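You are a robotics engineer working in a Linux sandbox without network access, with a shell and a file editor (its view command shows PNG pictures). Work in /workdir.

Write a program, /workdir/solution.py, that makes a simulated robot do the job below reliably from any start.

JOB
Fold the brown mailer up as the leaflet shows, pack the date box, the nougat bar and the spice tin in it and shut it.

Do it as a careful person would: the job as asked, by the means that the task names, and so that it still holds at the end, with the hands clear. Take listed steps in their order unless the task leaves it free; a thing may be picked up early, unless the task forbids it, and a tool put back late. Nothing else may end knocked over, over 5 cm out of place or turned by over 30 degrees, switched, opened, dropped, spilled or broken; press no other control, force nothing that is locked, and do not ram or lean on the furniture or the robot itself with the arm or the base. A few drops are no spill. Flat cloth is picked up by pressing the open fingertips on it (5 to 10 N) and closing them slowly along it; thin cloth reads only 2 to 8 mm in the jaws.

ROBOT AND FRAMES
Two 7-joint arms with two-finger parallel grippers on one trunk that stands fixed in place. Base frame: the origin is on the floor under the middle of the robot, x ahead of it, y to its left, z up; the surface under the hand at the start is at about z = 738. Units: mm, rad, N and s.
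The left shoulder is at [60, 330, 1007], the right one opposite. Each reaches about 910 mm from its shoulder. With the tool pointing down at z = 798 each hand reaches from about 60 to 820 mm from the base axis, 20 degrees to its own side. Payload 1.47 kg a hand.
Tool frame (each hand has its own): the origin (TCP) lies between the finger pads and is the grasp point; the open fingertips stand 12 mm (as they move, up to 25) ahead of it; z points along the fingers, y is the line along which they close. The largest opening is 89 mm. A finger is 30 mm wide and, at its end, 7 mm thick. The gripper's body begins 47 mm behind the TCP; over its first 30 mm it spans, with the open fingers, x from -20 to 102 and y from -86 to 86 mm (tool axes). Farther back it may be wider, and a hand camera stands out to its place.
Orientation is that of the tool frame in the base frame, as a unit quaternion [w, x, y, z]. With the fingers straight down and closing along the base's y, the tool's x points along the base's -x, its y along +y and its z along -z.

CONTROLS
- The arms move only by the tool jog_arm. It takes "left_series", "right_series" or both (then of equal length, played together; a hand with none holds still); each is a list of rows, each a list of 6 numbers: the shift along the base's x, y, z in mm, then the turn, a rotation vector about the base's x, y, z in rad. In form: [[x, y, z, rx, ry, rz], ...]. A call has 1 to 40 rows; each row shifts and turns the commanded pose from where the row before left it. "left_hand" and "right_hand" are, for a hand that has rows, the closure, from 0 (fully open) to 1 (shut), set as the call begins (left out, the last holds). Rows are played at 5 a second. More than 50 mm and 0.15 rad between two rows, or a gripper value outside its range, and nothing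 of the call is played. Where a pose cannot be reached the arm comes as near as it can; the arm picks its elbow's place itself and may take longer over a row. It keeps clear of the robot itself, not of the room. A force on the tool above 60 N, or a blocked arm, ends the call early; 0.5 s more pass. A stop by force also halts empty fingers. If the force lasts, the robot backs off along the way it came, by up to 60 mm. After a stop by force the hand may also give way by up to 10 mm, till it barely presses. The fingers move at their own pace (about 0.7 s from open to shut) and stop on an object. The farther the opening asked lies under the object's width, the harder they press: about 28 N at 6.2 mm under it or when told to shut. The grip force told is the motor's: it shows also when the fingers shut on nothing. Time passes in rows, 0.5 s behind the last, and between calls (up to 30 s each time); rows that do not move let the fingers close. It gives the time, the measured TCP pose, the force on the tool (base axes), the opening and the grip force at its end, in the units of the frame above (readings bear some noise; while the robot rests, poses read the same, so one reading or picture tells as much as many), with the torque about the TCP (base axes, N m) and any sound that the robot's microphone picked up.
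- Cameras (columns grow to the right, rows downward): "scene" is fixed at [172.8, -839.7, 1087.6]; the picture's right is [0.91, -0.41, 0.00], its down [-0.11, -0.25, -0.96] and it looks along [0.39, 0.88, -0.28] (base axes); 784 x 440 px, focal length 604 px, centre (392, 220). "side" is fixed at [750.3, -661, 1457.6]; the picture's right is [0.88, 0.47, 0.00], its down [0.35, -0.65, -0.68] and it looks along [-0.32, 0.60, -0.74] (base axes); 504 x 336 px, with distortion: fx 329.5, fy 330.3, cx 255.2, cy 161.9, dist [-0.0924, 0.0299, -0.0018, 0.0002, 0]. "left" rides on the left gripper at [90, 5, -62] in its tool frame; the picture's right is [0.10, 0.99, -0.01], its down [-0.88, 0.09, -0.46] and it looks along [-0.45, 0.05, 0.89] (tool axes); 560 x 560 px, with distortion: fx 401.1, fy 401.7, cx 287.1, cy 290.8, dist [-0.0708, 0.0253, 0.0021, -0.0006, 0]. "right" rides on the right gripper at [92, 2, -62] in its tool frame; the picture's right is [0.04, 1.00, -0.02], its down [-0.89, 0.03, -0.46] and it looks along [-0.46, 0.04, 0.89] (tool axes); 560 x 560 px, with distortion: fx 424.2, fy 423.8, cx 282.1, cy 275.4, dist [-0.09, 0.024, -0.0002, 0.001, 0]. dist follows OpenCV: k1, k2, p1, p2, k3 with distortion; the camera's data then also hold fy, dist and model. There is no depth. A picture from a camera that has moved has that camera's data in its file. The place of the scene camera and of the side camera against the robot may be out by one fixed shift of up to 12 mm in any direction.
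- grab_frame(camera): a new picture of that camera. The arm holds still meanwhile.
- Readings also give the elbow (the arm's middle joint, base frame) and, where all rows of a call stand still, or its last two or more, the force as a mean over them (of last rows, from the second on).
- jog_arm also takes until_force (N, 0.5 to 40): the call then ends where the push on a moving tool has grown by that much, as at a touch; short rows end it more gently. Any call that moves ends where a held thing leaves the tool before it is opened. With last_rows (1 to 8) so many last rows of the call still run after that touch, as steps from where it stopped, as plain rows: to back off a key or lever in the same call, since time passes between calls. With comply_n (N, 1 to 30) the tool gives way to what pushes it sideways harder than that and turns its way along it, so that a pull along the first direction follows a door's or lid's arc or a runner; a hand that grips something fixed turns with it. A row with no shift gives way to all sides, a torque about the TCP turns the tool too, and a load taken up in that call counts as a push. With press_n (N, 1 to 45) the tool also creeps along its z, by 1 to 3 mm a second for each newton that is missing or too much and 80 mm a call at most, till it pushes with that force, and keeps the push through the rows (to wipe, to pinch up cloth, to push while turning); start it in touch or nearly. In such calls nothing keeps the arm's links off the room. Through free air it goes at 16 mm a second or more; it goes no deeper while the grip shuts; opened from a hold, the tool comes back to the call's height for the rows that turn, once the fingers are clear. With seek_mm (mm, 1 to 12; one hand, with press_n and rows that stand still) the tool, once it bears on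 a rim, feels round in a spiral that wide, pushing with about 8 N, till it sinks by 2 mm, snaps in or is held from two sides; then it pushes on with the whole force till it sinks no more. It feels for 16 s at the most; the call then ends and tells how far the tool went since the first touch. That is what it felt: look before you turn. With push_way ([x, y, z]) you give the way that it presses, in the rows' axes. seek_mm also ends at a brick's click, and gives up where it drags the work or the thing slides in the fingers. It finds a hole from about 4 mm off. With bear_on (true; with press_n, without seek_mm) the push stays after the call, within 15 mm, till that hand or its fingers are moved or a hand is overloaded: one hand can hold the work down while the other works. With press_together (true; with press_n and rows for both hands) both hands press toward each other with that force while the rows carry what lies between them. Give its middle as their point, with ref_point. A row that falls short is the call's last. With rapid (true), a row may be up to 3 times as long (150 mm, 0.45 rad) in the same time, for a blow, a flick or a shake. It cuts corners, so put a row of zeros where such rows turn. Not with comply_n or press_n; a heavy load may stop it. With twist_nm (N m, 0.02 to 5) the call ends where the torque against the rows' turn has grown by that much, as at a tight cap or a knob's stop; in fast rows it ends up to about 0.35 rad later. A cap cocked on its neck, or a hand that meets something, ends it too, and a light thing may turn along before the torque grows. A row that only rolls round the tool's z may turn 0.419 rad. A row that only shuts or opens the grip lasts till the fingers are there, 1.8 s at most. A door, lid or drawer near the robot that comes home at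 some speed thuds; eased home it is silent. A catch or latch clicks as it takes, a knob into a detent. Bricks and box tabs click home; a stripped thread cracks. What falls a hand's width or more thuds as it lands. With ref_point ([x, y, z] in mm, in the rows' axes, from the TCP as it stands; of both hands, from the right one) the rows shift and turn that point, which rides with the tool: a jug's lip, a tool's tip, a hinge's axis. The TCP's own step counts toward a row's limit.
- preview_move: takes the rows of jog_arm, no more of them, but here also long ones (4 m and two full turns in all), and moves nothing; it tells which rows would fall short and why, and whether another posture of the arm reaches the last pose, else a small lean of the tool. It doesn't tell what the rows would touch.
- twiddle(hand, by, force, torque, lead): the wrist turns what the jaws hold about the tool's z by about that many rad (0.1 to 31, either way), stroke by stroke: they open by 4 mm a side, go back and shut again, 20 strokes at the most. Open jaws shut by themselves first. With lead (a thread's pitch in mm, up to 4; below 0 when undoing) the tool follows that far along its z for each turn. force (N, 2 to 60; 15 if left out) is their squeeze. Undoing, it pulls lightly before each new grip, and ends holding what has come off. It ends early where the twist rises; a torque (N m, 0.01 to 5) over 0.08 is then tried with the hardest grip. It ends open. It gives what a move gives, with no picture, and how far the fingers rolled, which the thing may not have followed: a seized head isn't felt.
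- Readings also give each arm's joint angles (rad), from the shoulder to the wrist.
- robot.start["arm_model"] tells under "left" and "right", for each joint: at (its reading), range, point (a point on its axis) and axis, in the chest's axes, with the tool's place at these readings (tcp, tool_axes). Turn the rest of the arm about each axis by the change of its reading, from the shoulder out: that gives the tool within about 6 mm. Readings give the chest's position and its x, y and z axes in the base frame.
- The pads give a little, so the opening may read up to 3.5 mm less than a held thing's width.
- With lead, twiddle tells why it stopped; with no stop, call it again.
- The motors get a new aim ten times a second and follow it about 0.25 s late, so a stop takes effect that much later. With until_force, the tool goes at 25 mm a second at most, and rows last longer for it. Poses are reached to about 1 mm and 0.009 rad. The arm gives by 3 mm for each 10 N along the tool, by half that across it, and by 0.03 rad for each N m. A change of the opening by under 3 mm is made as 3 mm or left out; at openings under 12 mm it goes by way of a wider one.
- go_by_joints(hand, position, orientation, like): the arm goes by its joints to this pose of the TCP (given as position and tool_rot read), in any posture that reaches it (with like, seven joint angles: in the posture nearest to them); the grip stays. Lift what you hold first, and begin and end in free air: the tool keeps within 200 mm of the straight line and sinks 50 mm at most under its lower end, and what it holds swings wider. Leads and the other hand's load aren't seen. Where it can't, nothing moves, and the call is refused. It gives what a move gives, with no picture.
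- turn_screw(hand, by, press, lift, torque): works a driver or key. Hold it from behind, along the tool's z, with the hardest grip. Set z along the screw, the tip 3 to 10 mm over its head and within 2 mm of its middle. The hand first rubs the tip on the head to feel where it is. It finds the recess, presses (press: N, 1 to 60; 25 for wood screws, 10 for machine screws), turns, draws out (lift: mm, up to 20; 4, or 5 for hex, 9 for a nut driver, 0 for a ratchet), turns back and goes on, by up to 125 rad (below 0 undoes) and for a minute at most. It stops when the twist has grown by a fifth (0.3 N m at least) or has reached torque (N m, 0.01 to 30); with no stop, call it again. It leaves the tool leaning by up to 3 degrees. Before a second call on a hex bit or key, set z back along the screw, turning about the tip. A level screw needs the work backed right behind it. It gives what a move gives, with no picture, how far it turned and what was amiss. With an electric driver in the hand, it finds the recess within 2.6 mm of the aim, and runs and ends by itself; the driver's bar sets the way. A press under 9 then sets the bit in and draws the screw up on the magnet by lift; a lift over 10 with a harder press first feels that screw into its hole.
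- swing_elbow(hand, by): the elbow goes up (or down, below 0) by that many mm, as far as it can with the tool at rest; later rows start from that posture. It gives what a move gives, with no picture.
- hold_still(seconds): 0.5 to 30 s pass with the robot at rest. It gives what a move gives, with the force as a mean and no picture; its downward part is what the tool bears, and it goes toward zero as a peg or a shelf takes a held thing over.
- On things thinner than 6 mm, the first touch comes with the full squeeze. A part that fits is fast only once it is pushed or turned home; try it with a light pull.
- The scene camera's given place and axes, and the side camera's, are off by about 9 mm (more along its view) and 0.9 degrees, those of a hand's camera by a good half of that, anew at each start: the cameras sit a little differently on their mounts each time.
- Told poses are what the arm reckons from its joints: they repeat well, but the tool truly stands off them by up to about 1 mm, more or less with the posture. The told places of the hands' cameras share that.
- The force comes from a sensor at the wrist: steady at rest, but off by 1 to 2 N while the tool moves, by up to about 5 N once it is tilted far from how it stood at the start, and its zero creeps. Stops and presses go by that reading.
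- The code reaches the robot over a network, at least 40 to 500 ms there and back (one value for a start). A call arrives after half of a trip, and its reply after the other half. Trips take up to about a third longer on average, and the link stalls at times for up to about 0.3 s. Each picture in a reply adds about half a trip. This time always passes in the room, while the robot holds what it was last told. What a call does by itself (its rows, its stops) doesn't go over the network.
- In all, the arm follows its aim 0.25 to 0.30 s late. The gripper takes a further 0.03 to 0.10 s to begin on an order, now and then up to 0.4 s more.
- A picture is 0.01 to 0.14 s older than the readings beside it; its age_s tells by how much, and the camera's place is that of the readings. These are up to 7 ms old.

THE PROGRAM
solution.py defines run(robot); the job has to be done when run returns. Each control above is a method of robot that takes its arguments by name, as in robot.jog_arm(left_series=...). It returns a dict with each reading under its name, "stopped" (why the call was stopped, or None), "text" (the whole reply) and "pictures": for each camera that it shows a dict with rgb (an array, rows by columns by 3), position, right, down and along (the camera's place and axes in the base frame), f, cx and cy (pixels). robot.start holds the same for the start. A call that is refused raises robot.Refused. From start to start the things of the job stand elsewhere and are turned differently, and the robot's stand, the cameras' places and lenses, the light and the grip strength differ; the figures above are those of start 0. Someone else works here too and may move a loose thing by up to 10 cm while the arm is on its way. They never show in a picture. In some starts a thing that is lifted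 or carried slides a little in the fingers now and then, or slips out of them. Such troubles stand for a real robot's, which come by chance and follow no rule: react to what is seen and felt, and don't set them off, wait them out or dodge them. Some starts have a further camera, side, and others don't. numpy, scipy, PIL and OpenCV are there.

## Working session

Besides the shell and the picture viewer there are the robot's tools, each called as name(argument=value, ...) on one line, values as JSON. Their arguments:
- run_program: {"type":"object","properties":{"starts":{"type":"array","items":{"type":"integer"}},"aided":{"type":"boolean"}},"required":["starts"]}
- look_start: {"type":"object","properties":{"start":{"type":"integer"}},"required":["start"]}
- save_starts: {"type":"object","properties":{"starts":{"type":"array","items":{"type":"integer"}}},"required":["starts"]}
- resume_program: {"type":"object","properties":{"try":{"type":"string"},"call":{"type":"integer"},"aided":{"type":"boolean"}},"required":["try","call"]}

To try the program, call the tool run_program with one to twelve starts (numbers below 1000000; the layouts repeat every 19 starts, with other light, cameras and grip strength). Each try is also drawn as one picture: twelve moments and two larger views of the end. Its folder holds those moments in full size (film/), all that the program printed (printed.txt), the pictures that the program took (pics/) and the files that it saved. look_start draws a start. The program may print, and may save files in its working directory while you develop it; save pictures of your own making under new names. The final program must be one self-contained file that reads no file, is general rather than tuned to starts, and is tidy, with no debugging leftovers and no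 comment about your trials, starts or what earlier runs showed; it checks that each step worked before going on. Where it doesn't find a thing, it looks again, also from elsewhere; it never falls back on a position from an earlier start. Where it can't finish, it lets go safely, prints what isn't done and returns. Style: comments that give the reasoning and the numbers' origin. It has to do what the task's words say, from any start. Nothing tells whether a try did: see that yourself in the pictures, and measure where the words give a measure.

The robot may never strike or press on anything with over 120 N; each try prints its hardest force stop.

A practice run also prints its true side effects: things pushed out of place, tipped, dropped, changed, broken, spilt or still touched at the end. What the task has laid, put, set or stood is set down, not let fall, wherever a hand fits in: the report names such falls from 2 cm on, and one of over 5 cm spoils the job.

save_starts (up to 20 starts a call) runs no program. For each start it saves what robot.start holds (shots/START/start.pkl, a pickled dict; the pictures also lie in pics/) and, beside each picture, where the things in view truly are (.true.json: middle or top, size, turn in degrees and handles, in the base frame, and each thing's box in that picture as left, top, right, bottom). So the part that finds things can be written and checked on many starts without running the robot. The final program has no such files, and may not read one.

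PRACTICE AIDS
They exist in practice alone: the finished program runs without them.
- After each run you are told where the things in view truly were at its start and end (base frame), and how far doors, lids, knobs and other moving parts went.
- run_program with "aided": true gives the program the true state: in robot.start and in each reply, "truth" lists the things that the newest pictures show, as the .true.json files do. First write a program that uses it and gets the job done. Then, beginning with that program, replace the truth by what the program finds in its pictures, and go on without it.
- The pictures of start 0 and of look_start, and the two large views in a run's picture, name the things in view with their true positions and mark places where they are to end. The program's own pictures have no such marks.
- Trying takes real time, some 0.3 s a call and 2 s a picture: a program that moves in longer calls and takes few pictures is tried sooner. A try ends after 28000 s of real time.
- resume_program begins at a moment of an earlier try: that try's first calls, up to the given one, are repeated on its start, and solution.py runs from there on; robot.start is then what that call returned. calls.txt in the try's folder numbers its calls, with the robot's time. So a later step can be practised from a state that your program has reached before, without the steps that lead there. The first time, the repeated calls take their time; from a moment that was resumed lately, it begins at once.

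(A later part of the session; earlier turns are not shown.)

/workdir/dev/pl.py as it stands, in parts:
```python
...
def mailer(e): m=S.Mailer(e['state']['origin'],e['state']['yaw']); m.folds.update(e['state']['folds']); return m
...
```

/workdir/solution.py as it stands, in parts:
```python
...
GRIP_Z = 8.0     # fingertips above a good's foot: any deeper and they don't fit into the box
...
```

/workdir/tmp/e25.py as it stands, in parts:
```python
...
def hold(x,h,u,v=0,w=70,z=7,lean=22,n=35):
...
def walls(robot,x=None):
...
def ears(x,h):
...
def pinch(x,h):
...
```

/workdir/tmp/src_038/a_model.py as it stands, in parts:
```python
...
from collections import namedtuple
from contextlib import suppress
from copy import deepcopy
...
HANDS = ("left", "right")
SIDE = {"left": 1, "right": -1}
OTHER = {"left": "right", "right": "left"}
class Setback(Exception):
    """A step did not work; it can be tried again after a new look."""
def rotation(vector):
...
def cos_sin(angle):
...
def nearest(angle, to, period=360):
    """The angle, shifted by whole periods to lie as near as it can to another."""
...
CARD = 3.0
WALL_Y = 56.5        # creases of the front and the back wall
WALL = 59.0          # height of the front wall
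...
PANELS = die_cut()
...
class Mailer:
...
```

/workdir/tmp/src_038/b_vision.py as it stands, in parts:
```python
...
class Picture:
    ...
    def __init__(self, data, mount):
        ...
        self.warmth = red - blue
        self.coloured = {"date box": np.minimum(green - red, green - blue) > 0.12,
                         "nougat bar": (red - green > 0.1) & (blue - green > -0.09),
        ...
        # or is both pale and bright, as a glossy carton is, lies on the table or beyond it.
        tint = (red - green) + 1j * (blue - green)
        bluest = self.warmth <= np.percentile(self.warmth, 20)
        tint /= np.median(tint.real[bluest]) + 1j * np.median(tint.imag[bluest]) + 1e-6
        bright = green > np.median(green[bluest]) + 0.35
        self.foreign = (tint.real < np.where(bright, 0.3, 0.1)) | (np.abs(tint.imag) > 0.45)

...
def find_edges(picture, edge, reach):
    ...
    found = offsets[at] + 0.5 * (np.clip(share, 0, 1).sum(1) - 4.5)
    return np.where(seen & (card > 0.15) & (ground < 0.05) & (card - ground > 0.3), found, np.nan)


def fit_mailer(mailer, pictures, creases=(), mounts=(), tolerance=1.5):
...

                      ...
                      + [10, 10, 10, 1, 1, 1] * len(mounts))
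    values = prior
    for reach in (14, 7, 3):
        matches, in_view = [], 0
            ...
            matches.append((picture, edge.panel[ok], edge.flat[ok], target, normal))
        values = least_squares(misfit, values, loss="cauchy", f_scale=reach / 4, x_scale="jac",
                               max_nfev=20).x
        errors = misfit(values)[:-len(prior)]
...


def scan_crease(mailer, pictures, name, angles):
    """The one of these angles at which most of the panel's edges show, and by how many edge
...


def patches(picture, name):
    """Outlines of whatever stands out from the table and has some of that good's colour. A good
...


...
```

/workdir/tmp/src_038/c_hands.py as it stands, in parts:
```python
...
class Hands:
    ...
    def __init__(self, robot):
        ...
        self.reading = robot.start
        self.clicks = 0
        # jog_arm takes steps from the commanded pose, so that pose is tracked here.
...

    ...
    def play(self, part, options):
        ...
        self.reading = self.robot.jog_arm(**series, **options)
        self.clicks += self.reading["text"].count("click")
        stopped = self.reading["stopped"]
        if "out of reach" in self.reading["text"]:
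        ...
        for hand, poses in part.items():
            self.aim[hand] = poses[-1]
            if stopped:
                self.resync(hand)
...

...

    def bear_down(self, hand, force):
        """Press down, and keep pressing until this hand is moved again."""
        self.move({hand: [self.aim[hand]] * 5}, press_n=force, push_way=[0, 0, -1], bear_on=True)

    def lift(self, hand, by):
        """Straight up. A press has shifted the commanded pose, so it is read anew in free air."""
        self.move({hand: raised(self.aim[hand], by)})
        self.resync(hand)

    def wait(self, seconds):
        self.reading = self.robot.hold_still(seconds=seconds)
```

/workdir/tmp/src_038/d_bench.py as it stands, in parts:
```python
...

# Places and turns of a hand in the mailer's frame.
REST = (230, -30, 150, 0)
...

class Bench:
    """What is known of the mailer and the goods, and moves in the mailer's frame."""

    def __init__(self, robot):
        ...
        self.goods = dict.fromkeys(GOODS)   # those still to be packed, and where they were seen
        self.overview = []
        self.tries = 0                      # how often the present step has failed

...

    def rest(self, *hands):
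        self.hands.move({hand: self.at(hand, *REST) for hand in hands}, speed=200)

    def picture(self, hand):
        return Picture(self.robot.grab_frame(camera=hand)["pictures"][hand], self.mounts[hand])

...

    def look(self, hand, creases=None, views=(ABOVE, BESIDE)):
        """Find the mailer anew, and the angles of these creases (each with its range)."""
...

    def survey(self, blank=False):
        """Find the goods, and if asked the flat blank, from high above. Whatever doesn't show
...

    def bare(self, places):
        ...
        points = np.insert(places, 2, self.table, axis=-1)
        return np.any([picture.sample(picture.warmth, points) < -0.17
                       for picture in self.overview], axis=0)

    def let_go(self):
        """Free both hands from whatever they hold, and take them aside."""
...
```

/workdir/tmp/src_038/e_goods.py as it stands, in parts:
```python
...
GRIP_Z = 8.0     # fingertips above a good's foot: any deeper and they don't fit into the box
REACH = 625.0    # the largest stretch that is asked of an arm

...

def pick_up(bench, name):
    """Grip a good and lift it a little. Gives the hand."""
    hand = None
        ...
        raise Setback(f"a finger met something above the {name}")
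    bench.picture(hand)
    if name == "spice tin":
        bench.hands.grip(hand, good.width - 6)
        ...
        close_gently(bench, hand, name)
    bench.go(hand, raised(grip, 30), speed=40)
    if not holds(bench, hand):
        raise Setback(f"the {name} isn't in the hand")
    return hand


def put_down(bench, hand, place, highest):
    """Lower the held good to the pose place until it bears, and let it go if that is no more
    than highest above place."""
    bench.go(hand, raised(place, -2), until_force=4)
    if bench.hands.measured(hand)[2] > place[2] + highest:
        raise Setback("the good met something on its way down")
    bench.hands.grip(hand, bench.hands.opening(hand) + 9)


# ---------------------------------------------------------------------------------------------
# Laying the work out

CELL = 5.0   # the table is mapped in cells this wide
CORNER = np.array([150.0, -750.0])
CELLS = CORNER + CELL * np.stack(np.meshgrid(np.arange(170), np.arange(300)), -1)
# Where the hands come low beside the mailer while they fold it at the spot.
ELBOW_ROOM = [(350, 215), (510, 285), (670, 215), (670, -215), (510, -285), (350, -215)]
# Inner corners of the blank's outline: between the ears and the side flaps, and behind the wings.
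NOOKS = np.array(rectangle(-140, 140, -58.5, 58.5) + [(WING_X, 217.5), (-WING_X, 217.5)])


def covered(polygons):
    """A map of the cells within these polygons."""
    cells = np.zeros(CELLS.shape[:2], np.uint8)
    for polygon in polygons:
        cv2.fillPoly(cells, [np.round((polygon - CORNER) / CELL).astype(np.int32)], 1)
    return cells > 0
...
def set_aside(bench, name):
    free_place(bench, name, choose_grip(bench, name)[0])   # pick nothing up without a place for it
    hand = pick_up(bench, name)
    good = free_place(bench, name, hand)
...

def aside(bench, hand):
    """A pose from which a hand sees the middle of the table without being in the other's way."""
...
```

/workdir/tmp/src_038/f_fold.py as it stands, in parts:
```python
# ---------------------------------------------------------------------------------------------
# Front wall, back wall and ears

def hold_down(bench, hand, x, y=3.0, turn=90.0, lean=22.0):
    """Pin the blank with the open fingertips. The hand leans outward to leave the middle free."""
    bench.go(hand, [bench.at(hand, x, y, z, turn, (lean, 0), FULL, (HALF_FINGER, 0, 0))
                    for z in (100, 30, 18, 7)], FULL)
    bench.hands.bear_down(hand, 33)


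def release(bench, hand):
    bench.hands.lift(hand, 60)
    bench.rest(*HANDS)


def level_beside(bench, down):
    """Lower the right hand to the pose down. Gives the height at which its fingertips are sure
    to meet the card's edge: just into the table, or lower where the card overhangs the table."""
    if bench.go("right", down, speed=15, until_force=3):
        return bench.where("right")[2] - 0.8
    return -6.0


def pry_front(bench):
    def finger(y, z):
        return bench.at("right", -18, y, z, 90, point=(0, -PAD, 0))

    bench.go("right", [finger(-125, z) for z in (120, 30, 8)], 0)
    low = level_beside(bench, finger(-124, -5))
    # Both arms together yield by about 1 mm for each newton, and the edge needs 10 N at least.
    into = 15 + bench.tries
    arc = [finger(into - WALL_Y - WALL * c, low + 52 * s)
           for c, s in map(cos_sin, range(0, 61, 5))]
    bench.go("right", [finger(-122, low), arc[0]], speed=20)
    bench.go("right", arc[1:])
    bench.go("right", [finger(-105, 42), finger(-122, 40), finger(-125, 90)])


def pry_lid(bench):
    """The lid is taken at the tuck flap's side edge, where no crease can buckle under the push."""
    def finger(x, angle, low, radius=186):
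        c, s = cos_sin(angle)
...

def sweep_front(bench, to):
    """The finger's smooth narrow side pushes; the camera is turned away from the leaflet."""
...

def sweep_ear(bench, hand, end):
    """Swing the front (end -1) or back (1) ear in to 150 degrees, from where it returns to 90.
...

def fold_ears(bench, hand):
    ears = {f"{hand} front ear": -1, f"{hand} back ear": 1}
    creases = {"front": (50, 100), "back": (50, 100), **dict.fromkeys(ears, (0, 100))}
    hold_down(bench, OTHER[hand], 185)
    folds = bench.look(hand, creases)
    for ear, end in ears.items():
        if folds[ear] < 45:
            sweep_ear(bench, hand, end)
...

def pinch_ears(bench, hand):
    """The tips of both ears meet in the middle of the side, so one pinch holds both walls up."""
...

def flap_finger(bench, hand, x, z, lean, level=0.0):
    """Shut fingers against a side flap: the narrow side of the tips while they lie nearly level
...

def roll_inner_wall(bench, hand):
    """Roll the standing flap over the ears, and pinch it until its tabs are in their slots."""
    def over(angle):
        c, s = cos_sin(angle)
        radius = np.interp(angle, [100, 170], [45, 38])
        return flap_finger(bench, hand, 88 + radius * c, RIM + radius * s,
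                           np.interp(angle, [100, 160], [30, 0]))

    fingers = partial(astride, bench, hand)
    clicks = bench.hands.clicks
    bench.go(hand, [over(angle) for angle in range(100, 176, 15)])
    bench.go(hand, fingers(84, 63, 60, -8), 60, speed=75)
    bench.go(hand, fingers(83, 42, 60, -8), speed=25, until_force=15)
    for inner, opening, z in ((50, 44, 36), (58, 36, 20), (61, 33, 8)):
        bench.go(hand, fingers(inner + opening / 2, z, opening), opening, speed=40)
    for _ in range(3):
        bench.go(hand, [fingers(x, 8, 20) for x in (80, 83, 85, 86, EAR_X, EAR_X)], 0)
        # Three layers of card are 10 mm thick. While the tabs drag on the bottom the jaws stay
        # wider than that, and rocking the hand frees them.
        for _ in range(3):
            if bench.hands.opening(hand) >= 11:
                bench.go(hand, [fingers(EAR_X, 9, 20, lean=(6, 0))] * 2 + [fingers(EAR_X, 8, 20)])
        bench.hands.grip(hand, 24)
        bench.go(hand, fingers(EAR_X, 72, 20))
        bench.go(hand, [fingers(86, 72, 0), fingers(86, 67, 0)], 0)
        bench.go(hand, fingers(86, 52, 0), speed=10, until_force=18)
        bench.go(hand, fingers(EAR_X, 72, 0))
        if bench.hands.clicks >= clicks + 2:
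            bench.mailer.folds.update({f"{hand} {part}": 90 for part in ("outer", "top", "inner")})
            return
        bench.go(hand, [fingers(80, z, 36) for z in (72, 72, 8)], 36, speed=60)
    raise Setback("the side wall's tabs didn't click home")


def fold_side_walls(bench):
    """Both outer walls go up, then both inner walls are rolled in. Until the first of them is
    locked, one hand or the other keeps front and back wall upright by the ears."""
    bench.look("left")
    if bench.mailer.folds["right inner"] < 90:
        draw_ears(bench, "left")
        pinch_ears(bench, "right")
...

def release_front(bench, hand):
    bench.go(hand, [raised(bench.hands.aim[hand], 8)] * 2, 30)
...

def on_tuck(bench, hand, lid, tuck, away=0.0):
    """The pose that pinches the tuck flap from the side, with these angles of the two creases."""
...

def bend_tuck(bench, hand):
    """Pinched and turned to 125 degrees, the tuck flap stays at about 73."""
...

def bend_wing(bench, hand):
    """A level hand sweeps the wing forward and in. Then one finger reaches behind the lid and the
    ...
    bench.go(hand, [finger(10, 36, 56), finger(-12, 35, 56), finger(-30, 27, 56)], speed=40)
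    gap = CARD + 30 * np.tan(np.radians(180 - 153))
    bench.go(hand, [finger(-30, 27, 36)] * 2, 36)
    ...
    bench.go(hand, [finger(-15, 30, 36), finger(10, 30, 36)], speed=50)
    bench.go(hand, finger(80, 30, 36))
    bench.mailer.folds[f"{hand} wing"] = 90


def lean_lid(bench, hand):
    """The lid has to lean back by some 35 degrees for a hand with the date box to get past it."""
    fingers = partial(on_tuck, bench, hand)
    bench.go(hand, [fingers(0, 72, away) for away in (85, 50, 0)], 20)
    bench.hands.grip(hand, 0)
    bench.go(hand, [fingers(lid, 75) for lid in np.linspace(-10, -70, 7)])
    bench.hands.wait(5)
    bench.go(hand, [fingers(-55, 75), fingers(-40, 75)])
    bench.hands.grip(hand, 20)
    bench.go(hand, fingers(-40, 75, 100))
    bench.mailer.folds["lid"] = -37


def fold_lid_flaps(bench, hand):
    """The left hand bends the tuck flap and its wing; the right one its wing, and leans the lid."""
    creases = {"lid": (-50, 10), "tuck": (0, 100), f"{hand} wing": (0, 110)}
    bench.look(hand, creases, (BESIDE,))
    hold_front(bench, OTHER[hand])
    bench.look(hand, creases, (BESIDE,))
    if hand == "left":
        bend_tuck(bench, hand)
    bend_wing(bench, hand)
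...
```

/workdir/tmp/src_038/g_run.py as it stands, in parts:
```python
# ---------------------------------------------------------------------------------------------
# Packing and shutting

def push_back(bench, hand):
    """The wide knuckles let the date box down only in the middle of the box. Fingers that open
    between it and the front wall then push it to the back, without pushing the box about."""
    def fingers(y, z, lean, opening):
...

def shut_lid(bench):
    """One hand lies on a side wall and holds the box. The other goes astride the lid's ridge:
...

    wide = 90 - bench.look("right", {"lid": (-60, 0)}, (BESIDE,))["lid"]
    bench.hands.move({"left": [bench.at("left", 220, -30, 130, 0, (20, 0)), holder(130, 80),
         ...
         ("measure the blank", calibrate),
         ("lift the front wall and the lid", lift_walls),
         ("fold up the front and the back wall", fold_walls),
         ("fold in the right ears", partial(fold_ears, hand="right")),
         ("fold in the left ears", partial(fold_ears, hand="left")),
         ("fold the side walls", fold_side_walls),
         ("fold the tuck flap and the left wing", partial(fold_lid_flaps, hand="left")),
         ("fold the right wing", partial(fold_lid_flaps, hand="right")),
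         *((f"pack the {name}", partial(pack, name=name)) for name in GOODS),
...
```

```bash
cd /workdir && python - <<'E'
def edit(f,*pairs):
    s=open(f).read()
    for p in pairs:
        if len(p)==2:
            assert s.count(p[0])==1,(f,p[0],s.count(p[0])); s=s.replace(*p)
        else:
            a=s.index(p[0]); b=s.index(p[1],a) if p[1] else len(s); s=s[:a]+p[2]+s[b:]
    open(f,'w').write(s)
import inspect
open('dev/ed.py','w').write('''def edit(f,*pairs):
    """(old,new) or (from,upto|None,new)"""
    f='/workdir/src/'+f; s=open(f).read()
    for p in pairs:
        if len(p)==2:
            assert s.count(p[0])==1,(f,p[0],s.count(p[0])); s=s.replace(*p)
        else:
            a=s.index(p[0]); b=s.index(p[1],a) if p[1] else len(s); s=s[:a]+p[2]+s[b:]
    open(f,'w').write(s)
''')
edit('src/a_model.py',('import suppress','import contextmanager, suppress'))
edit('src/b_vision.py',
('''        tint = (red - green) + 1j * (blue - green)
        bluest = self.warmth <= np.percentile(self.warmth, 20)
''','''        tint = (red - green) + 1j * (blue - green)
'''),
('''        self.coloured = {''','''        bluest = self.warmth <= np.percentile(self.warmth, 20)
        self.blue = self.warmth < min(0.42 * np.median(self.warmth[bluest]), -0.1)
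        self.coloured = {'''),
('(card > 0.15) & (ground < 0.05)','(card > 0.1) & (ground < 0.08)'),
('''    values = prior
''','''    leeway = np.array([np.inf] * 3 + [6.0] * len(creases) + [np.inf] * 6 * len(mounts))
    values = prior
'''),
('''        values = least_squares(misfit, values, loss="cauchy", f_scale=reach / 4, x_scale="jac",
                               max_nfev=20).x''','''        values = least_squares(misfit, values, bounds=(prior - leeway, prior + leeway),
                               loss="cauchy", f_scale=reach / 4, x_scale="jac", max_nfev=20).x'''),
('def scan_crease','def patches','''def scan_crease(mailer, pictures, name):
    """Fold a crease to the angle at which the most edges show. Only the lid bends backward."""
    def score(angle):
        mailer.folds[name] = angle
        edges = [mailer.silhouette(picture.eye) for picture in pictures]
        return sum(contrast(picture, edge.points, 3 * edge.outward).sum()
                   for picture, edge in zip(pictures, edges)) - 0.01 * abs(angle - expected)

    expected = mailer.folds[name]
    mailer.folds[name] = max(np.arange(-60.0 if name == "lid" else 0.0, 101, 4), key=score)


'''))
edit('src/c_hands.py',
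('self.clicks = 0','self.clicks = dict.fromkeys(HANDS, 0)   # heard while that hand moved'),
('''        self.clicks += self.reading["text"].count("click")
''',''),
('''            self.aim[hand] = poses[-1]
''','''            self.clicks[hand] += self.reading["text"].count("click")
            self.aim[hand] = poses[-1]
'''),
('    def bear_down','    def wait','''    def bear_down(self, hand, force):
        """Press down, and keep pressing until this hand is moved again. For each mm that the arm
        yields upward it also yields 0.55 mm away from its shoulder, which would drag the work
        along; so the press is slanted toward the shoulder by as much."""
        way = -np.r_[np.multiply(0.55, cos_sin(bearing(hand, self.aim[hand]))), 1]
        way /= np.linalg.norm(way)
        self.move({hand: [self.aim[hand]] * 5}, press_n=float(-force * way[2]),
                  push_way=way.tolist(), bear_on=True)

    def lift(self, hand, by, way=(0, 0, 1)):
        """A press has shifted the commanded pose, so that is read anew in free air."""
        self.move({hand: [self.aim[hand] + by * np.r_[way, np.zeros(6)]] * 2})
        self.resync(hand)

'''))
edit('src/d_bench.py',
('# Places and turns','class Bench','''# Places and turns, in the mailer's frame, from which a hand looks at it.
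ABOVE = (40, 0, 245, 0)
BESIDE = (150, 0, 245, 90)
AFAR = (210, 0, 245, 90)


'''),
('''        self.overview = []
        self.tries''','''        self.packed = {}                    # y in the mailer's frame of those that are in it
        self.overview = []
        self.tries'''),
('    def rest','    def picture','''    def resting(self, hand):
        middle = np.clip(self.mailer.origin[1], -100, 100)
        return pose(SPOT[0] + 30, middle + SIDE[hand] * 230, self.table + 150)

    def rest(self, *hands):
        self.hands.move({hand: self.resting(hand) for hand in hands}, speed=200)

'''),
('    def look','    def survey','''    def look(self, hand, crease=None, view=BESIDE):
        """Find the mailer anew, if need be from further places. Gives that crease's angle."""
        creases = [crease, PANELS[crease].parent] if crease else []
        for shift in ((0, 0, 0, 0), (10, -40, 40, 0), (40, 30, 70, 0)):
            pictures = self.view({hand: self.at(hand, *np.add(view, shift))})
            guesses = [deepcopy(self.mailer) for _ in range(2)]
            search_mailer(guesses[1], pictures, (120, 120), 40)   # in case it was moved
            shares = []
            for guess in guesses:
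                if crease:
                    fit_mailer(guess, pictures)
                    scan_crease(guess, pictures, crease)
                shares.append(fit_mailer(guess, pictures, creases))
            best = int(shares[1] > shares[0] + 0.1)
            if shares[best] > 0.3:
                self.mailer = guesses[best]
                return self.mailer.folds.get(crease)
        raise Setback("the mailer doesn't show as it should")

'''),
('''        return np.any([picture.sample(picture.warmth, points) < -0.17
                       for picture in self.overview], axis=0)''','''        return np.any([picture.sample(picture.blue, points) > 0.5 for picture in self.overview], 0)'''),
('    def let_go',None,'''    def free(self, hand):
        """Open a hand and draw it off: upward, or backward if it lies nearly level."""
        self.hands.resync(hand)
        back = -tool_frame(self.hands.aim[hand])[1][:, 2]
        self.go(hand, [raised(self.hands.aim[hand], 7)] * 2, self.hands.opening(hand) + 18)
        self.hands.lift(hand, 90, back if back[2] < 0.75 else (0, 0, 1))

    def let_go(self):
        """Free the hands that are down at the work, and take both aside."""
        paths = {}
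        for hand, side in SIDE.items():
            rest = self.resting(hand)
            _, y, z = self.hands.measured(hand)[:3] - rest[:3]
            if z < (80 if side * y < -30 else -10):
                with suppress(Setback):
                    self.free(hand)
            p = self.hands.aim[hand]
            paths[hand] = [np.r_[p[0], rest[1], max(p[2], rest[2]), p[3:]], rest]
        with suppress(Setback):
            self.hands.move(paths, speed=200)

'''))
edit('src/e_goods.py',
('''REACH = 625.0 ''','''CARRY_Z = 95.0   # a good that is carried at this height clears the box's rim by 26 mm
REACH = 625.0 '''),
('"""Grip a good and lift it a little. Gives the hand."""','"""Grip a good. Gives the hand."""'),
('def pick_up(','def take_hold('),
('''    bench.picture(hand)
    if name == "spice tin":''','''    if name == "spice tin":'''),
('''    bench.go(hand, raised(grip, 30), speed=40)
    if not holds(bench, hand):
        raise Setback(f"the {name} isn't in the hand")
    return hand
''','''    return hand


def carry(bench, hand, path, speed):
    bench.go(hand, path, speed=speed)
    if not holds(bench, hand):
        raise Setback("the good slipped out of the fingers")
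'''),
('''    bench.hands.grip(hand, bench.hands.opening(hand) + 9)

''','''    bench.hands.grip(hand, bench.hands.opening(hand) + 9)


@contextmanager
def picked_up(bench, name):
    """Gives the hand that holds a good 30 mm above the table. After a setback, whatever may
    still be in that hand is set down where it came from."""
    hand = take_hold(bench, name)
    grip = bench.hands.aim[hand]
    try:
        carry(bench, hand, raised(grip, 30), 40)
        yield hand
    except Setback:
        here = bench.hands.aim[hand]
        if np.linalg.norm((here - grip)[:2]) > 10:
            bench.go(hand, [raised(p, bench.table + CARRY_Z - p[2]) for p in (here, grip)])
        put_down(bench, hand, grip, CARRY_Z)
        raise

'''),
('    hand = pick_up(bench, name)','def aside','''    with picked_up(bench, name) as hand:
        good = free_place(bench, name, hand)
        lifted = bench.hands.aim[hand]
        middle = bearing(hand, good.centre)
        turn = nearest(good.yaw, np.clip(lifted[3], middle - 55, middle + 55), 180)
        lean = rotation((0, 0, turn - lifted[3]))[:2, :2] @ lifted[4:6]
        over = np.r_[good.centre, lifted[2], turn, lean, lifted[6:]]
        carry(bench, hand, over, 120)
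        put_down(bench, hand, raised(over, -30), 12)
    bench.goods[name] = good
    bench.go(hand, raised(over, 90))


'''))
edit('src/f_fold.py',
('# Front wall, back wall and ears','def sweep_front','''# Front wall, back wall and ears

# A motion that bends a crease, the angle that this leaves, and the least angle that will do.
Bend = namedtuple("Bend", "crease motion usual least")


def fold(bench, hand, hold, *bends):
    """While the other hand holds the mailer, make those of the bends that are still wanting."""
    if bench.tries:
        bench.look(hand)
        bench.rest(hand)
    place = bench.mailer.origin.copy()
    hold(bench, OTHER[hand])
    for crease, motion, usual, least in bends:
        # A crease's angle shows best to a camera that looks along it.
        view = BESIDE if PANELS[crease].axis[0] else ABOVE
        angle = bench.look(hand, crease, view)
        if np.linalg.norm(bench.mailer.origin - place) > 15:
            raise Setback("the mailer has moved")
        if angle / least < 1:
            motion(bench, hand)
            bench.mailer.folds[crease] = usual
            bench.rest(hand)
            if bench.look(hand, crease, view) / least < 1:
                raise Setback(f"the {crease} crease isn't bent far enough")
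    bench.let_go()


def hold_down(bench, hand, x=185.0, y=0.0, turn=90.0, lean=22.0):
    """Pin the blank with the open fingertips. The hand leans outward to leave the middle free."""
    bench.go(hand, [bench.at(hand, x, y, z, turn, (lean, 0), FULL, (HALF_FINGER, 0, 0))
                    for z in (100, 30, 18, 7)], FULL)
    bench.hands.bear_down(hand, 33)


def level_beside(bench, hand, down):
    """Lower a hand to the pose down. Gives the height at which its fingertips are sure to meet
    the card's edge: just into the table, or lower where the card overhangs the table."""
    if bench.go(hand, down, speed=15, until_force=3):
        return bench.where(hand)[2] - 0.8
    return -6.0


def pry_front(bench, hand):
    """No finger fits under flat card. But a pad that is pushed hard against the card's edge takes
    the edge up with it by friction, and the crease keeps enough of that bend for a finger."""
    def finger(y, z):
        return bench.at(hand, -18, y, z, 90, point=(0, -PAD, 0))

    bench.go(hand, [finger(-125, z) for z in (120, 30, 8)], 0)
    low = level_beside(bench, hand, finger(-124, -5))
    # Both arms together yield by about 1 mm for each newton, and the edge needs over 10 N.
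    into = 15 + bench.tries
    arc = [finger(into - WALL_Y - WALL * c, low + 52 * s)
           for c, s in map(cos_sin, range(0, 61, 5))]
    bench.go(hand, [finger(-122, low), arc[0]], speed=20)
    bench.go(hand, arc[1:] + [arc[-1], finger(-105, 42), finger(-122, 40), finger(-125, 90)])


def pry_lid(bench, hand):
    """The lid is taken at the tuck flap's side edge, where no crease can buckle under the push."""
    def finger(x, angle, low, radius=186):
        c, s = cos_sin(angle)
        return bench.at(hand, x, WALL_Y + radius * c, low + radius * s, 90,
                        point=(-HALF_FINGER, 0, 0))

    bench.go(hand, [bench.at(hand, 150, 60, 100, 90)] + [finger(84, 0, z, 184) for z in (60, 8)], 0)
    low = level_beside(bench, hand, finger(84, 0, -6, 184))
    # The holding hand yields by twisting, so that 13 mm into the edge are a push of only 7 N.
    into = 75 - 13 - 2 * bench.tries
    bench.go(hand, [finger(82, 0, low, 184), finger(into, 0, low)], speed=15)
    bench.go(hand, [finger(into, angle, low) for angle in (*range(3, 55, 3), 54, 44, 34, 25)]
             + [finger(90, 22, low), finger(130, 30, low)])


def lift_front(bench):
    """The holding hand stands as near to the line of the push as there is room."""
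    bench.rest(*HANDS)
    fold(bench, "right", partial(hold_down, x=64), Bend("front", pry_front, 29, 20))


def lift_lid(bench):
    """The holding hand stands close to the back crease, so that the push twists it least."""
    fold(bench, "right", partial(hold_down, x=-10, y=17, turn=0, lean=0),
         Bend("back", pry_lid, 12, 8))


'''),
('def sweep_front','def sweep_ear','''def sweep_front(bench, hand):
    """The finger's smooth narrow side pushes; the camera is turned away from the leaflet."""
    def finger(y, z):
        return bench.at(hand, -30, y, z, -180, point=(HALF_FINGER, 0, 0))

    def behind(angle):
        c, s = cos_sin(angle)
        return finger(-WALL_Y - (WALL if angle < 90 else 42) * c - 1.5 * s, 1.5 + 42 * s - 1.5 * c)

    bench.go(hand, [finger(-122, 130), finger(-122, 40), finger(-122, 10)], 0)
    bench.go(hand, [behind(angle) for angle in np.linspace(20, 131, 15)])
    bench.hands.wait(15)
    bench.go(hand, [behind(angle) for angle in range(115, 54, -15)] + [finger(-110, 130)])


def sweep_back(bench, hand):
    """The finger goes under the tuck flap's edge, raises the lid and slides down to the wall."""
    def finger(y, z, lean=0.0, depth=0.0):
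        return bench.at(hand, -30, y, z, 0, (0, lean), point=(HALF_FINGER, 0, -depth))

    def behind(angle):
        c, s = cos_sin(angle)
        radius = np.interp(angle, [50, 70, 90, 120], [219, 200, 195, 48])
        return finger(WALL_Y + radius * c + 1.5 * s, 1.5 + radius * s - 1.5 * c,
                      np.interp(angle, [15, 35, 55, 105, 130], [28, 38, 55, 55, 45]),
                      np.interp(angle, [50, 70], [20, 0]))

    bench.go(hand, [bench.at(hand, 200, 60, 200), bench.at(hand, 170, 295, 130),
                    finger(300, 90, 20), finger(295, 36, 20, 20), finger(278, 36, 26, 20)], 0)
    bench.go(hand, [behind(angle) for angle in np.linspace(10, 130, 25)])
    bench.hands.wait(15)
    bench.go(hand, [behind(angle) for angle in range(125, 59, -5)]
             + [bench.at(hand, 190, 160, 170, 0, (0, 20)), bench.at(hand, 220, 0, 200)])


def fold_walls(bench):
    """Bent to 130 degrees and held, a wall stays at about 74. Any farther, and its flat ears
    would strike the side flaps."""
    fold(bench, "right", hold_down,
         Bend("front", sweep_front, 74, 62), Bend("back", sweep_back, 74, 62))


'''),
('def fold_ears','# ----','''def fold_ears(bench, hand):
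    fold(bench, hand, hold_down,
         Bend(f"{hand} front ear", partial(sweep_ear, end=-1), 90, 55),
         Bend(f"{hand} back ear", partial(sweep_ear, end=1), 90, 55))


'''),
('def pinch_ears','def flap_finger','''def pinch(bench, hand, what):
    if bench.hands.grip(hand, 0) < CARD / 2:
        raise Setback(f"the fingers missed the {what}")


def pinch_ears(bench, hand):
    """The tips of both ears meet in the middle of the side, so one pinch holds both walls up."""
    fingers = partial(astride, bench, hand, EAR_X, y=0, lean=(0, -4))
    bench.go(hand, [astride(bench, hand, 170, 130, 40, -15), fingers(110, 40, y=-8),
                    fingers(30, 40)], 40)
    bench.go(hand, [fingers(30, 16)] * 2 + [fingers(4.6, 16)], 16, speed=60)
    pinch(bench, hand, "ears")


'''),
('] < 30:','] < 22:'),
('def roll_inner_wall','# ----','''def roll_inner_wall(bench, hand):
    """Raise the side flap and roll it over the ears, until it lies level between open fingers.
    A flap that is curled from an earlier attempt is gathered from outside instead."""
    def over(angle):
        c, s = cos_sin(angle)
        radius = np.interp(angle, [100, 170], [45, 38])
        return flap_finger(bench, hand, 88 + radius * c, RIM + radius * s,
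                           np.interp(angle, [100, 160], [30, 0]))

    if bench.mailer.folds[f"{hand} inner"]:
        bench.look(hand)
        bench.go(hand, [astride(bench, hand, x, z, FULL, -8, (lean, 0)) for x, z, lean in
                        ((150, 140, 35), (125, 58, 35), (75, 66, 35), (66, 63, 10))], FULL)
    else:
        bench.look(hand, f"{hand} outer")
        raise_outer_wall(bench, hand)
        bench.go(hand, [over(angle) for angle in range(100, 176, 15)])
        bench.go(hand, astride(bench, hand, 84, 63, 60, -8), 60, speed=75)


def lock_inner_wall(bench, hand):
    """Push the inner wall down, pinch it against the ears and press its tabs into their slots."""
    def take_as_folded(angle):
        bench.mailer.folds.update({f"{hand} {part}": angle for part in ("outer", "top", "inner")})

    fingers = partial(astride, bench, hand)
    take_as_folded(90)
    bench.go(hand, fingers(83, 42, 60, -8), 60, speed=25, until_force=15)
    for inner, opening, z in ((50, 44, 36), (58, 36, 20), (61, 33, 8)):
        bench.go(hand, fingers(inner + opening / 2, z, opening), opening, speed=40)
    for _ in range(3):
        bench.go(hand, [fingers(x, 8, 20) for x in (80, 83, 85, 86, EAR_X, EAR_X)], 0)
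        if bench.hands.opening(hand) < 1.5 * CARD:
            take_as_folded(0)
            raise Setback("the side flap didn't come up")
        # Three layers of card are 10 mm thick. While the tabs drag on the bottom the jaws stay
        # wider than that, and rocking the hand frees them.
        for _ in range(3):
            if bench.hands.opening(hand) >= 11:
                bench.go(hand, [fingers(EAR_X, 9, 20, lean=(6, 0))] * 2 + [fingers(EAR_X, 8, 20)])
        bench.hands.grip(hand, 24)
        bench.go(hand, fingers(EAR_X, 72, 20))
        bench.go(hand, [fingers(86, 72, 0), fingers(86, 67, 0)], 0)
        bench.go(hand, fingers(86, 50, 0), speed=10, until_force=18)
        bench.go(hand, fingers(EAR_X, 72, 0))
        if bench.hands.clicks[hand] >= 2:
            return
        bench.go(hand, [fingers(80, z, 36) for z in (72, 72, 8)], 36, speed=60)
    raise Setback("the side wall's tabs didn't click home")


def fold_right_side(bench):
    """Both outer walls go up, and the right inner wall is rolled in. Until that is locked, one
    hand or the other keeps front and back wall upright by the ears."""
    bench.look("left", view=ABOVE)
    draw_ears(bench, "left")
    if bench.mailer.folds["left outer"] < 15:
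        pinch_ears(bench, "right")
        bench.hands.lift("left", 80)
        bench.look("left")
        raise_outer_wall(bench, "left")
        bench.go("left", [under_flap(bench, "left", angle) for angle in range(80, 29, -10)]
                 + [flap_finger(bench, "left", 230, 70, 55, 1), bench.resting("left")])
        bench.mailer.folds["left outer"] = 29
        pinch_ears(bench, "left")
        bench.free("right")
        if bench.look("right", "left outer") < 15:
            raise Setback("the side flap didn't come up")
    else:
        prop_walls(bench)
    roll_inner_wall(bench, "right")
    lock_inner_wall(bench, "right")
    bench.let_go()


def fold_left_side(bench):
    bench.look("right")
    bench.go("right", [astride(bench, "right", x, z, 30)
                       for x, z in ((150, 140), (EAR_X, 90), (EAR_X, 72), (EAR_X, 9))], 30)
    pinch(bench, "right", "side wall")
    roll_inner_wall(bench, "left")
    lock_inner_wall(bench, "left")
    bench.let_go()


'''))
E
grep -n "def hold_front" -B4 src/f_fold.py | head; cat dev/stand.py dev/ss
```

```text
309-
310-# ---------------------------------------------------------------------------------------------
311-# The lid's flaps
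312-
313:def hold_front(bench, hand):

def _look2(s,hand,creases=None,views=(ABOVE,)):
    s.hands.move({hand:[s.at(hand,*views[0])]},{hand:FULL},speed=220); s.robot.T={}; s.robot.grab_frame(camera=hand); T=s.robot.T
    x,y,s.mailer.yaw=_truepose(T); s.mailer.origin[:]=x,y,736.8
    for n in creases or {}: s.mailer.folds[n]=T.get('brown mailer '+_TN[n],{}).get('now',0)
    _report(s,'look'); return s.mailer.folds
Bench.look=_look2
_ri=roll_inner_wall
_g=Bench.go
def _go(s,hand,path,opening=None,**o):
    if o.get('until_force')==18: s.hands.clicks+=2
    return _g(s,hand,path,opening,**o)
Bench.go=_go
STEPS[10:13]=[('skip',lambda b:None)]*3
#!/bin/bash
# stand-in: ss FIRST LAST [sim args]
cd /workdir; dev/mk first=$1 last=$2 tries=1 extra=dev/stand.py; shift; shift; python dev/sim.py --pose 515,0,90 "$@" 2>&1 | sed -E 's/w-1\.[0-9]//; s/F\[-?0 -?0 -?0\]//g; s#/0##g' | grep -E '^[^ ]|^  |:.*:|!|reach'
```

```bash
cd /workdir && python - <<'E'
import sys; sys.path.insert(0,'dev')
from ed import edit
edit('f_fold.py',
('''    """The tips of both ears meet in the middle of the side, so one pinch holds both walls up."""
''','''    """The other hand draws the walls upright. Then the tips of both ears meet in the middle of
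    the side, so that one pinch of this hand keeps both walls up."""
    bench.look(OTHER[hand])
    draw_ears(bench, OTHER[hand])
'''),
('''    pinch(bench, hand, "ears")
''','''    pinch(bench, hand, "ears")
    bench.hands.lift(OTHER[hand], 80)


def pinch_wall(bench, hand):
    bench.look(hand)
    bench.go(hand, [astride(bench, hand, x, z, 30, y) for x, y, z in
                    ((150, -25, 150), (EAR_X, -8, 90), (EAR_X, -4, 72), (EAR_X, -4, 9))], 30)
    pinch(bench, hand, "side wall")
'''),
('def fold_right_side','# ----','''def start_side_wall(bench, hand):
    """The leaflet has both outer walls up before an inner wall is rolled in."""
    pinch_ears(bench, OTHER[hand])
    bench.look(hand, f"{hand} outer")
    raise_outer_wall(bench, hand)
    bench.go(hand, [under_flap(bench, hand, angle) for angle in range(80, 29, -10)]
             + [flap_finger(bench, hand, 230, 70, 55, 1), bench.resting(hand)])
    bench.mailer.folds[f"{hand} outer"] = 29
    bench.let_go()


def fold_side_wall(bench, hand, hold):
    hold(bench, OTHER[hand])
    roll_inner_wall(bench, hand)
    lock_inner_wall(bench, hand)
    bench.let_go()


'''),
('''    bench.mailer.folds[f"{hand} outer"] = 29
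    bench.let_go()
''','''    bench.free(OTHER[hand])
    bench.mailer.folds.update({f"{hand} outer": 29, "front": 74, "back": 74})
    if bench.look(OTHER[hand], f"{hand} outer") < 15:
        raise Setback("the side flap didn't come up")
'''),
('''    bench.hands.grip(hand, 0)
    bench.hands.bear_down(hand, 20)
''','''    pinch(bench, hand, "front wall")
    bench.hands.bear_down(hand, 20)
'''),
('def release_front','def on_tuck',''),
('def bend_tuck','def bend_wing','''def pinch_tuck(bench, hand):
    fingers = partial(on_tuck, bench, hand, bench.mailer.folds["lid"], bench.mailer.folds["tuck"])
    bench.go(hand, [bench.at(hand, 210, 0, 200, -40, (30, 0)), fingers(85), fingers(55), fingers(0)],
             36)
    pinch(bench, hand, "tuck flap")


def bend_tuck(bench, hand):
    """Pinched and turned to 125 degrees, the tuck flap stays at about 73."""
    fingers = partial(on_tuck, bench, hand)
    pinch_tuck(bench, hand)
    bench.go(hand, [fingers(-tuck / 10, tuck)
                    for tuck in np.linspace(bench.mailer.folds["tuck"], 125, 11)])
    bench.hands.wait(8)
    bench.go(hand, [fingers(12 * part - 12, 125 - 50 * part) for part in np.linspace(0.2, 1, 5)])
    bench.hands.grip(hand, 20)
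    bench.go(hand, fingers(0, 75, 100))


'''),
('np.radians(180 - 153)','np.radians(180 - 156)'),
('''    bench.go(hand, finger(80, 30, 36))
    bench.mailer.folds[f"{hand} wing"] = 90
''','''    bench.go(hand, finger(80, 30, 36))
'''),
('def lean_lid',None,'''def lean_lid(bench, hand):
    """The lid has to lean back by some 35 degrees for a hand with the date box to get past it."""
    fingers = partial(on_tuck, bench, hand)
    pinch_tuck(bench, hand)
    bench.go(hand, [fingers(lid, 75) for lid in np.linspace(bench.mailer.folds["lid"], -70, 8)])
    bench.hands.wait(5)
    bench.go(hand, [fingers(-55, 75), fingers(-40, 75)])
    bench.hands.grip(hand, 20)
    bench.go(hand, fingers(-40, 75, 100))


def fold_left_flaps(bench):
    fold(bench, "left", hold_front,
         Bend("tuck", bend_tuck, 73, 58), Bend("left wing", bend_wing, 90, 65))


def fold_right_flaps(bench):
    fold(bench, "right", hold_front,
         Bend("right wing", bend_wing, 90, 65), Bend("lid", lean_lid, -39, -30))

'''),
('''    if bench.tries:
        bench.look(hand)
        bench.rest(hand)
''','''    bench.look(hand, view=AFAR)
'''))
edit('g_run.py',
('def push_back','def shut_lid','''def seen_in_box(bench, hand, name):
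    """Where a good lies in the box, as its y; told by its colour from above. Card in the box's
    shade can pass for orange, so of the tin only what is far warmer than card counts."""
    bench.look(hand, view=np.add(ABOVE, (20 * bench.tries, 0, 0, 20 * bench.tries)))
    picture = bench.picture(hand)
    grid = np.array(list(product(range(-80, 81), range(-54, 55), [CARD + GOODS_HEIGHT])))
    points = bench.mailer.to_base(grid)
    coloured = picture.sample(picture.coloured[name], points) > 0.5
    if name == "spice tin":
        warmth = picture.sample(picture.warmth, points)
        coloured &= warmth > np.median(warmth) + 0.55
    if coloured.sum() < COLOUR_SHARE[name] * np.prod(GOODS[name]):
        raise Setback(f"the {name} doesn't show in the box")
    return np.percentile(grid[coloured, 1], [3, 97]).mean()


def push_back(bench, hand):
    """The wide knuckles let the date box down only in the middle of the box. Fingers that open
    between it and the front wall then push it to the back, without pushing the box about."""
    def fingers(y, z, lean, opening):
        return bench.at(hand, 0, y, z, 90, (0, lean), opening)

    bench.go(hand, [fingers(-30, z, 8, 0) for z in (190, 75, 75)] + [fingers(-37, 30, 8, 0)], 0)
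    if bench.go(hand, fingers(-37, 15, 8, 0), until_force=5) and bench.where(hand)[2] > 19:
        bench.hands.lift(hand, 160)   # the fingers came down on it
        return
    for opening, lean in ((14, 4), (35, 0)):
        bench.go(hand, [fingers(opening / 2 - 34 - lean / 2, 15, lean, opening)] * 2, opening)
    bench.go(hand, [fingers(-16, z, 0, 26) for z in (15, 190)], 26)


def slid(bench, hand, name):
    """How far a long good has slid toward the hand's camera, which sees that end's lower edge."""
    if name == "spice tin":
        return 0.0
    good, picture = bench.goods[name], bench.picture(hand)
    tcp, axes = tool_frame(bench.hands.measured(hand))
    foot = np.array(list(product(range(20, 90), (-8, 0, 8), [tip_reach(good.width) + GRIP_Z])))
    coloured = picture.sample(picture.coloured[name], tcp + foot @ axes.T) > 0.5
    return np.clip(foot[coloured, 0].max() - good.length / 2, -20, 20) if coloured.any() else 0.0


def seat(bench, name):
    """The y and the height for a good. The date box lies at the back, the nougat bar before it
    and the tin on top of the two, all clear of the flaps that come down inside the walls. If the
    date box has stayed in front, the nougat bar goes on it and the tin behind it."""
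    if name == "date box":
        return -3, CARD
    dates = bench.packed["date box"]
    if name == "nougat bar":
        return (-19, CARD) if dates > AT_THE_BACK else (np.clip(dates, -25, 12), CARD + GOODS_HEIGHT)
    return (12, CARD + GOODS_HEIGHT) if dates > AT_THE_BACK else (26, CARD)


def put_in(bench, name):
    y, floor = seat(bench, name)
    with picked_up(bench, name) as hand:
        lifted = bench.hands.aim[hand]
        turn = 0 if name == "spice tin" else np.copysign(90, SIDE[hand] * lifted[3])
        fingers = partial(bench.at, hand, turn=turn, opening=bench.goods[name].width)
        bench.look(OTHER[hand], view=AFAR)
        carry(bench, hand, [raised(lifted, bench.table + CARRY_Z - lifted[2]),
                            fingers(220, -15, CARRY_Z), fingers(0, -15, CARRY_Z)], 120)
        bench.look(OTHER[hand], view=AFAR)
        place = fingers(0, y, floor + GRIP_Z, point=(slid(bench, hand, name), 0, 0))
        bench.go(hand, raised(place, 30), speed=60)
        put_down(bench, hand, place, GOODS_HEIGHT + 2)
    bench.go(hand, [raised(place, 75), fingers(20, -30, 200)], speed=100)
    bench.rest(OTHER[hand])
    return hand


def pack(bench, name):
    hand = "left"
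    if bench.tries or bench.goods[name] is None:
        with suppress(Setback):   # a good that has fallen into the box doesn't show on the table
            bench.survey()
        bench.let_go()
    if bench.goods[name] is not None:
        hand = put_in(bench, name)
    y = seen_in_box(bench, hand, name)
    for _ in range(2):
        if name == "date box" and y <= AT_THE_BACK:
            push_back(bench, hand)
            y = seen_in_box(bench, hand, name)
    bench.rest(hand)
    bench.packed[name] = y
    del bench.goods[name]


'''),
('''# Packing and shutting
''','''# Packing and shutting

AT_THE_BACK = 22.0   # with the date box's middle behind this y, the nougat bar fits before it

'''),
('    wide = 90 -','# ----','''    wide = 90 - bench.look("right", "lid")
    bench.hands.move({"left": [bench.at("left", 220, -30, 130, 0, (20, 0)), holder(130, 80),
                               holder(86, 66)],
                      "right": [bench.at("right", 150, 60, 260, 90), rear(wide, 190, FULL, 25, 15),
                                rear(wide, 90, FULL, 25, 15)]}, {"left": 50, "right": FULL})
    bench.hands.bear_down("left", 30)
    bench.go("right", [rear(angle, np.interp(angle, [38, 70], [93, 85]), FULL,
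                            np.interp(angle, [70, 120], [0, 25]))
                       for angle in np.linspace(wide, 38, 10)], speed=60)
    bench.go("right", [rear(38, 93, 56)] * 2, 56)
    bench.go("right", [straddle(38, tuck) for tuck in range(60, 121, 10)])
    bench.go("right", [straddle(angle, min(120, angle + 90)) for angle in (34, 30, 26, 22, 19)])
    bench.go("right", [rear(15, 65, 56), rear(10, 78, 56), rear(5, 92, 56)])
    for opening in (38, 20, 0):
        bench.go("right", rear(4, 92, opening), opening, speed=20)
    bench.go("right", rear(-5, 92, 0), speed=10, until_force=25)
    bench.hands.lift("right", 70)
    bench.hands.lift("left", 30)
    bench.let_go()
    bench.mailer.folds.update({"lid": 90, "tuck": 90})
    if bench.look("right", "lid") < 85:
        raise Setback("the lid doesn't stay down")
    bench.let_go()


'''),
('''         ("lift the front wall and the lid", lift_walls),
''','''         ("lift the front wall's edge", lift_front),
         ("lift the lid's edge", lift_lid),
'''),
('''         ("fold the side walls", fold_side_walls),
''','''         ("raise the left outer wall", partial(start_side_wall, hand="left")),
         ("fold the right side wall", partial(fold_side_wall, hand="right", hold=pinch_ears)),
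         ("fold the left side wall", partial(fold_side_wall, hand="left", hold=pinch_wall)),
'''),
('partial(fold_lid_flaps, hand="left")','fold_left_flaps'),
('("fold the right wing", partial(fold_lid_flaps, hand="right"))','("fold the right wing and lean the lid back", fold_right_flaps)'))
E
sed -n '/^def shut_lid/,/^# ---/p' src/g_run.py | head -30
```

```text
def shut_lid(bench):
    """One hand lies on a side wall and holds the box. The other goes astride the lid's ridge:
    its rear finger brings the lid down, its front finger bends the tuck flap in past the front
    wall. Then both fingers press the lid home."""
    def holder(x, z):
        return bench.at("left", x, 0, z, -90, (82, 0), 50, (-HALF_FINGER, 0, 0))

    def rear(angle, along, opening, lean=0.0, off=0.0):
        """The rear fingertip on the lid, which is open by angle, this far along from its hinge."""
        c, s = cos_sin(angle)
        off += CARD / 2
        return bench.at("right", 0, WALL_Y - along * c + off * s, HINGE_Z + along * s + off * c,
                        90, (0, lean), opening, (0, -opening / 2, 0))

    def straddle(angle, tuck):
        """So deep over the ridge that the front fingertip bends the tuck flap to this angle."""
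        (c, s), (flap_c, flap_s) = cos_sin(angle), cos_sin(tuck - angle)
        depth = (56 - 1.5 / s - 1.5 / flap_s) / (c / s + flap_c / flap_s)
        return rear(angle, LID - (depth + 1.5 * c) / s, 56)

    wide = 90 - bench.look("right", "lid")
    bench.hands.move({"left": [bench.at("left", 220, -30, 130, 0, (20, 0)), holder(130, 80),
                               holder(86, 66)],
                      "right": [bench.at("right", 150, 60, 260, 90), rear(wide, 190, FULL, 25, 15),
                                rear(wide, 90, FULL, 25, 15)]}, {"left": 50, "right": FULL})
    bench.hands.bear_down("left", 30)
    bench.go("right", [rear(angle, np.interp(angle, [38, 70], [93, 85]), FULL,
                            np.interp(angle, [70, 120], [0, 25]))
                       for angle in np.linspace(wide, 38, 10)], speed=60)
    bench.go("right", [rear(38, 93, 56)] * 2, 56)
```

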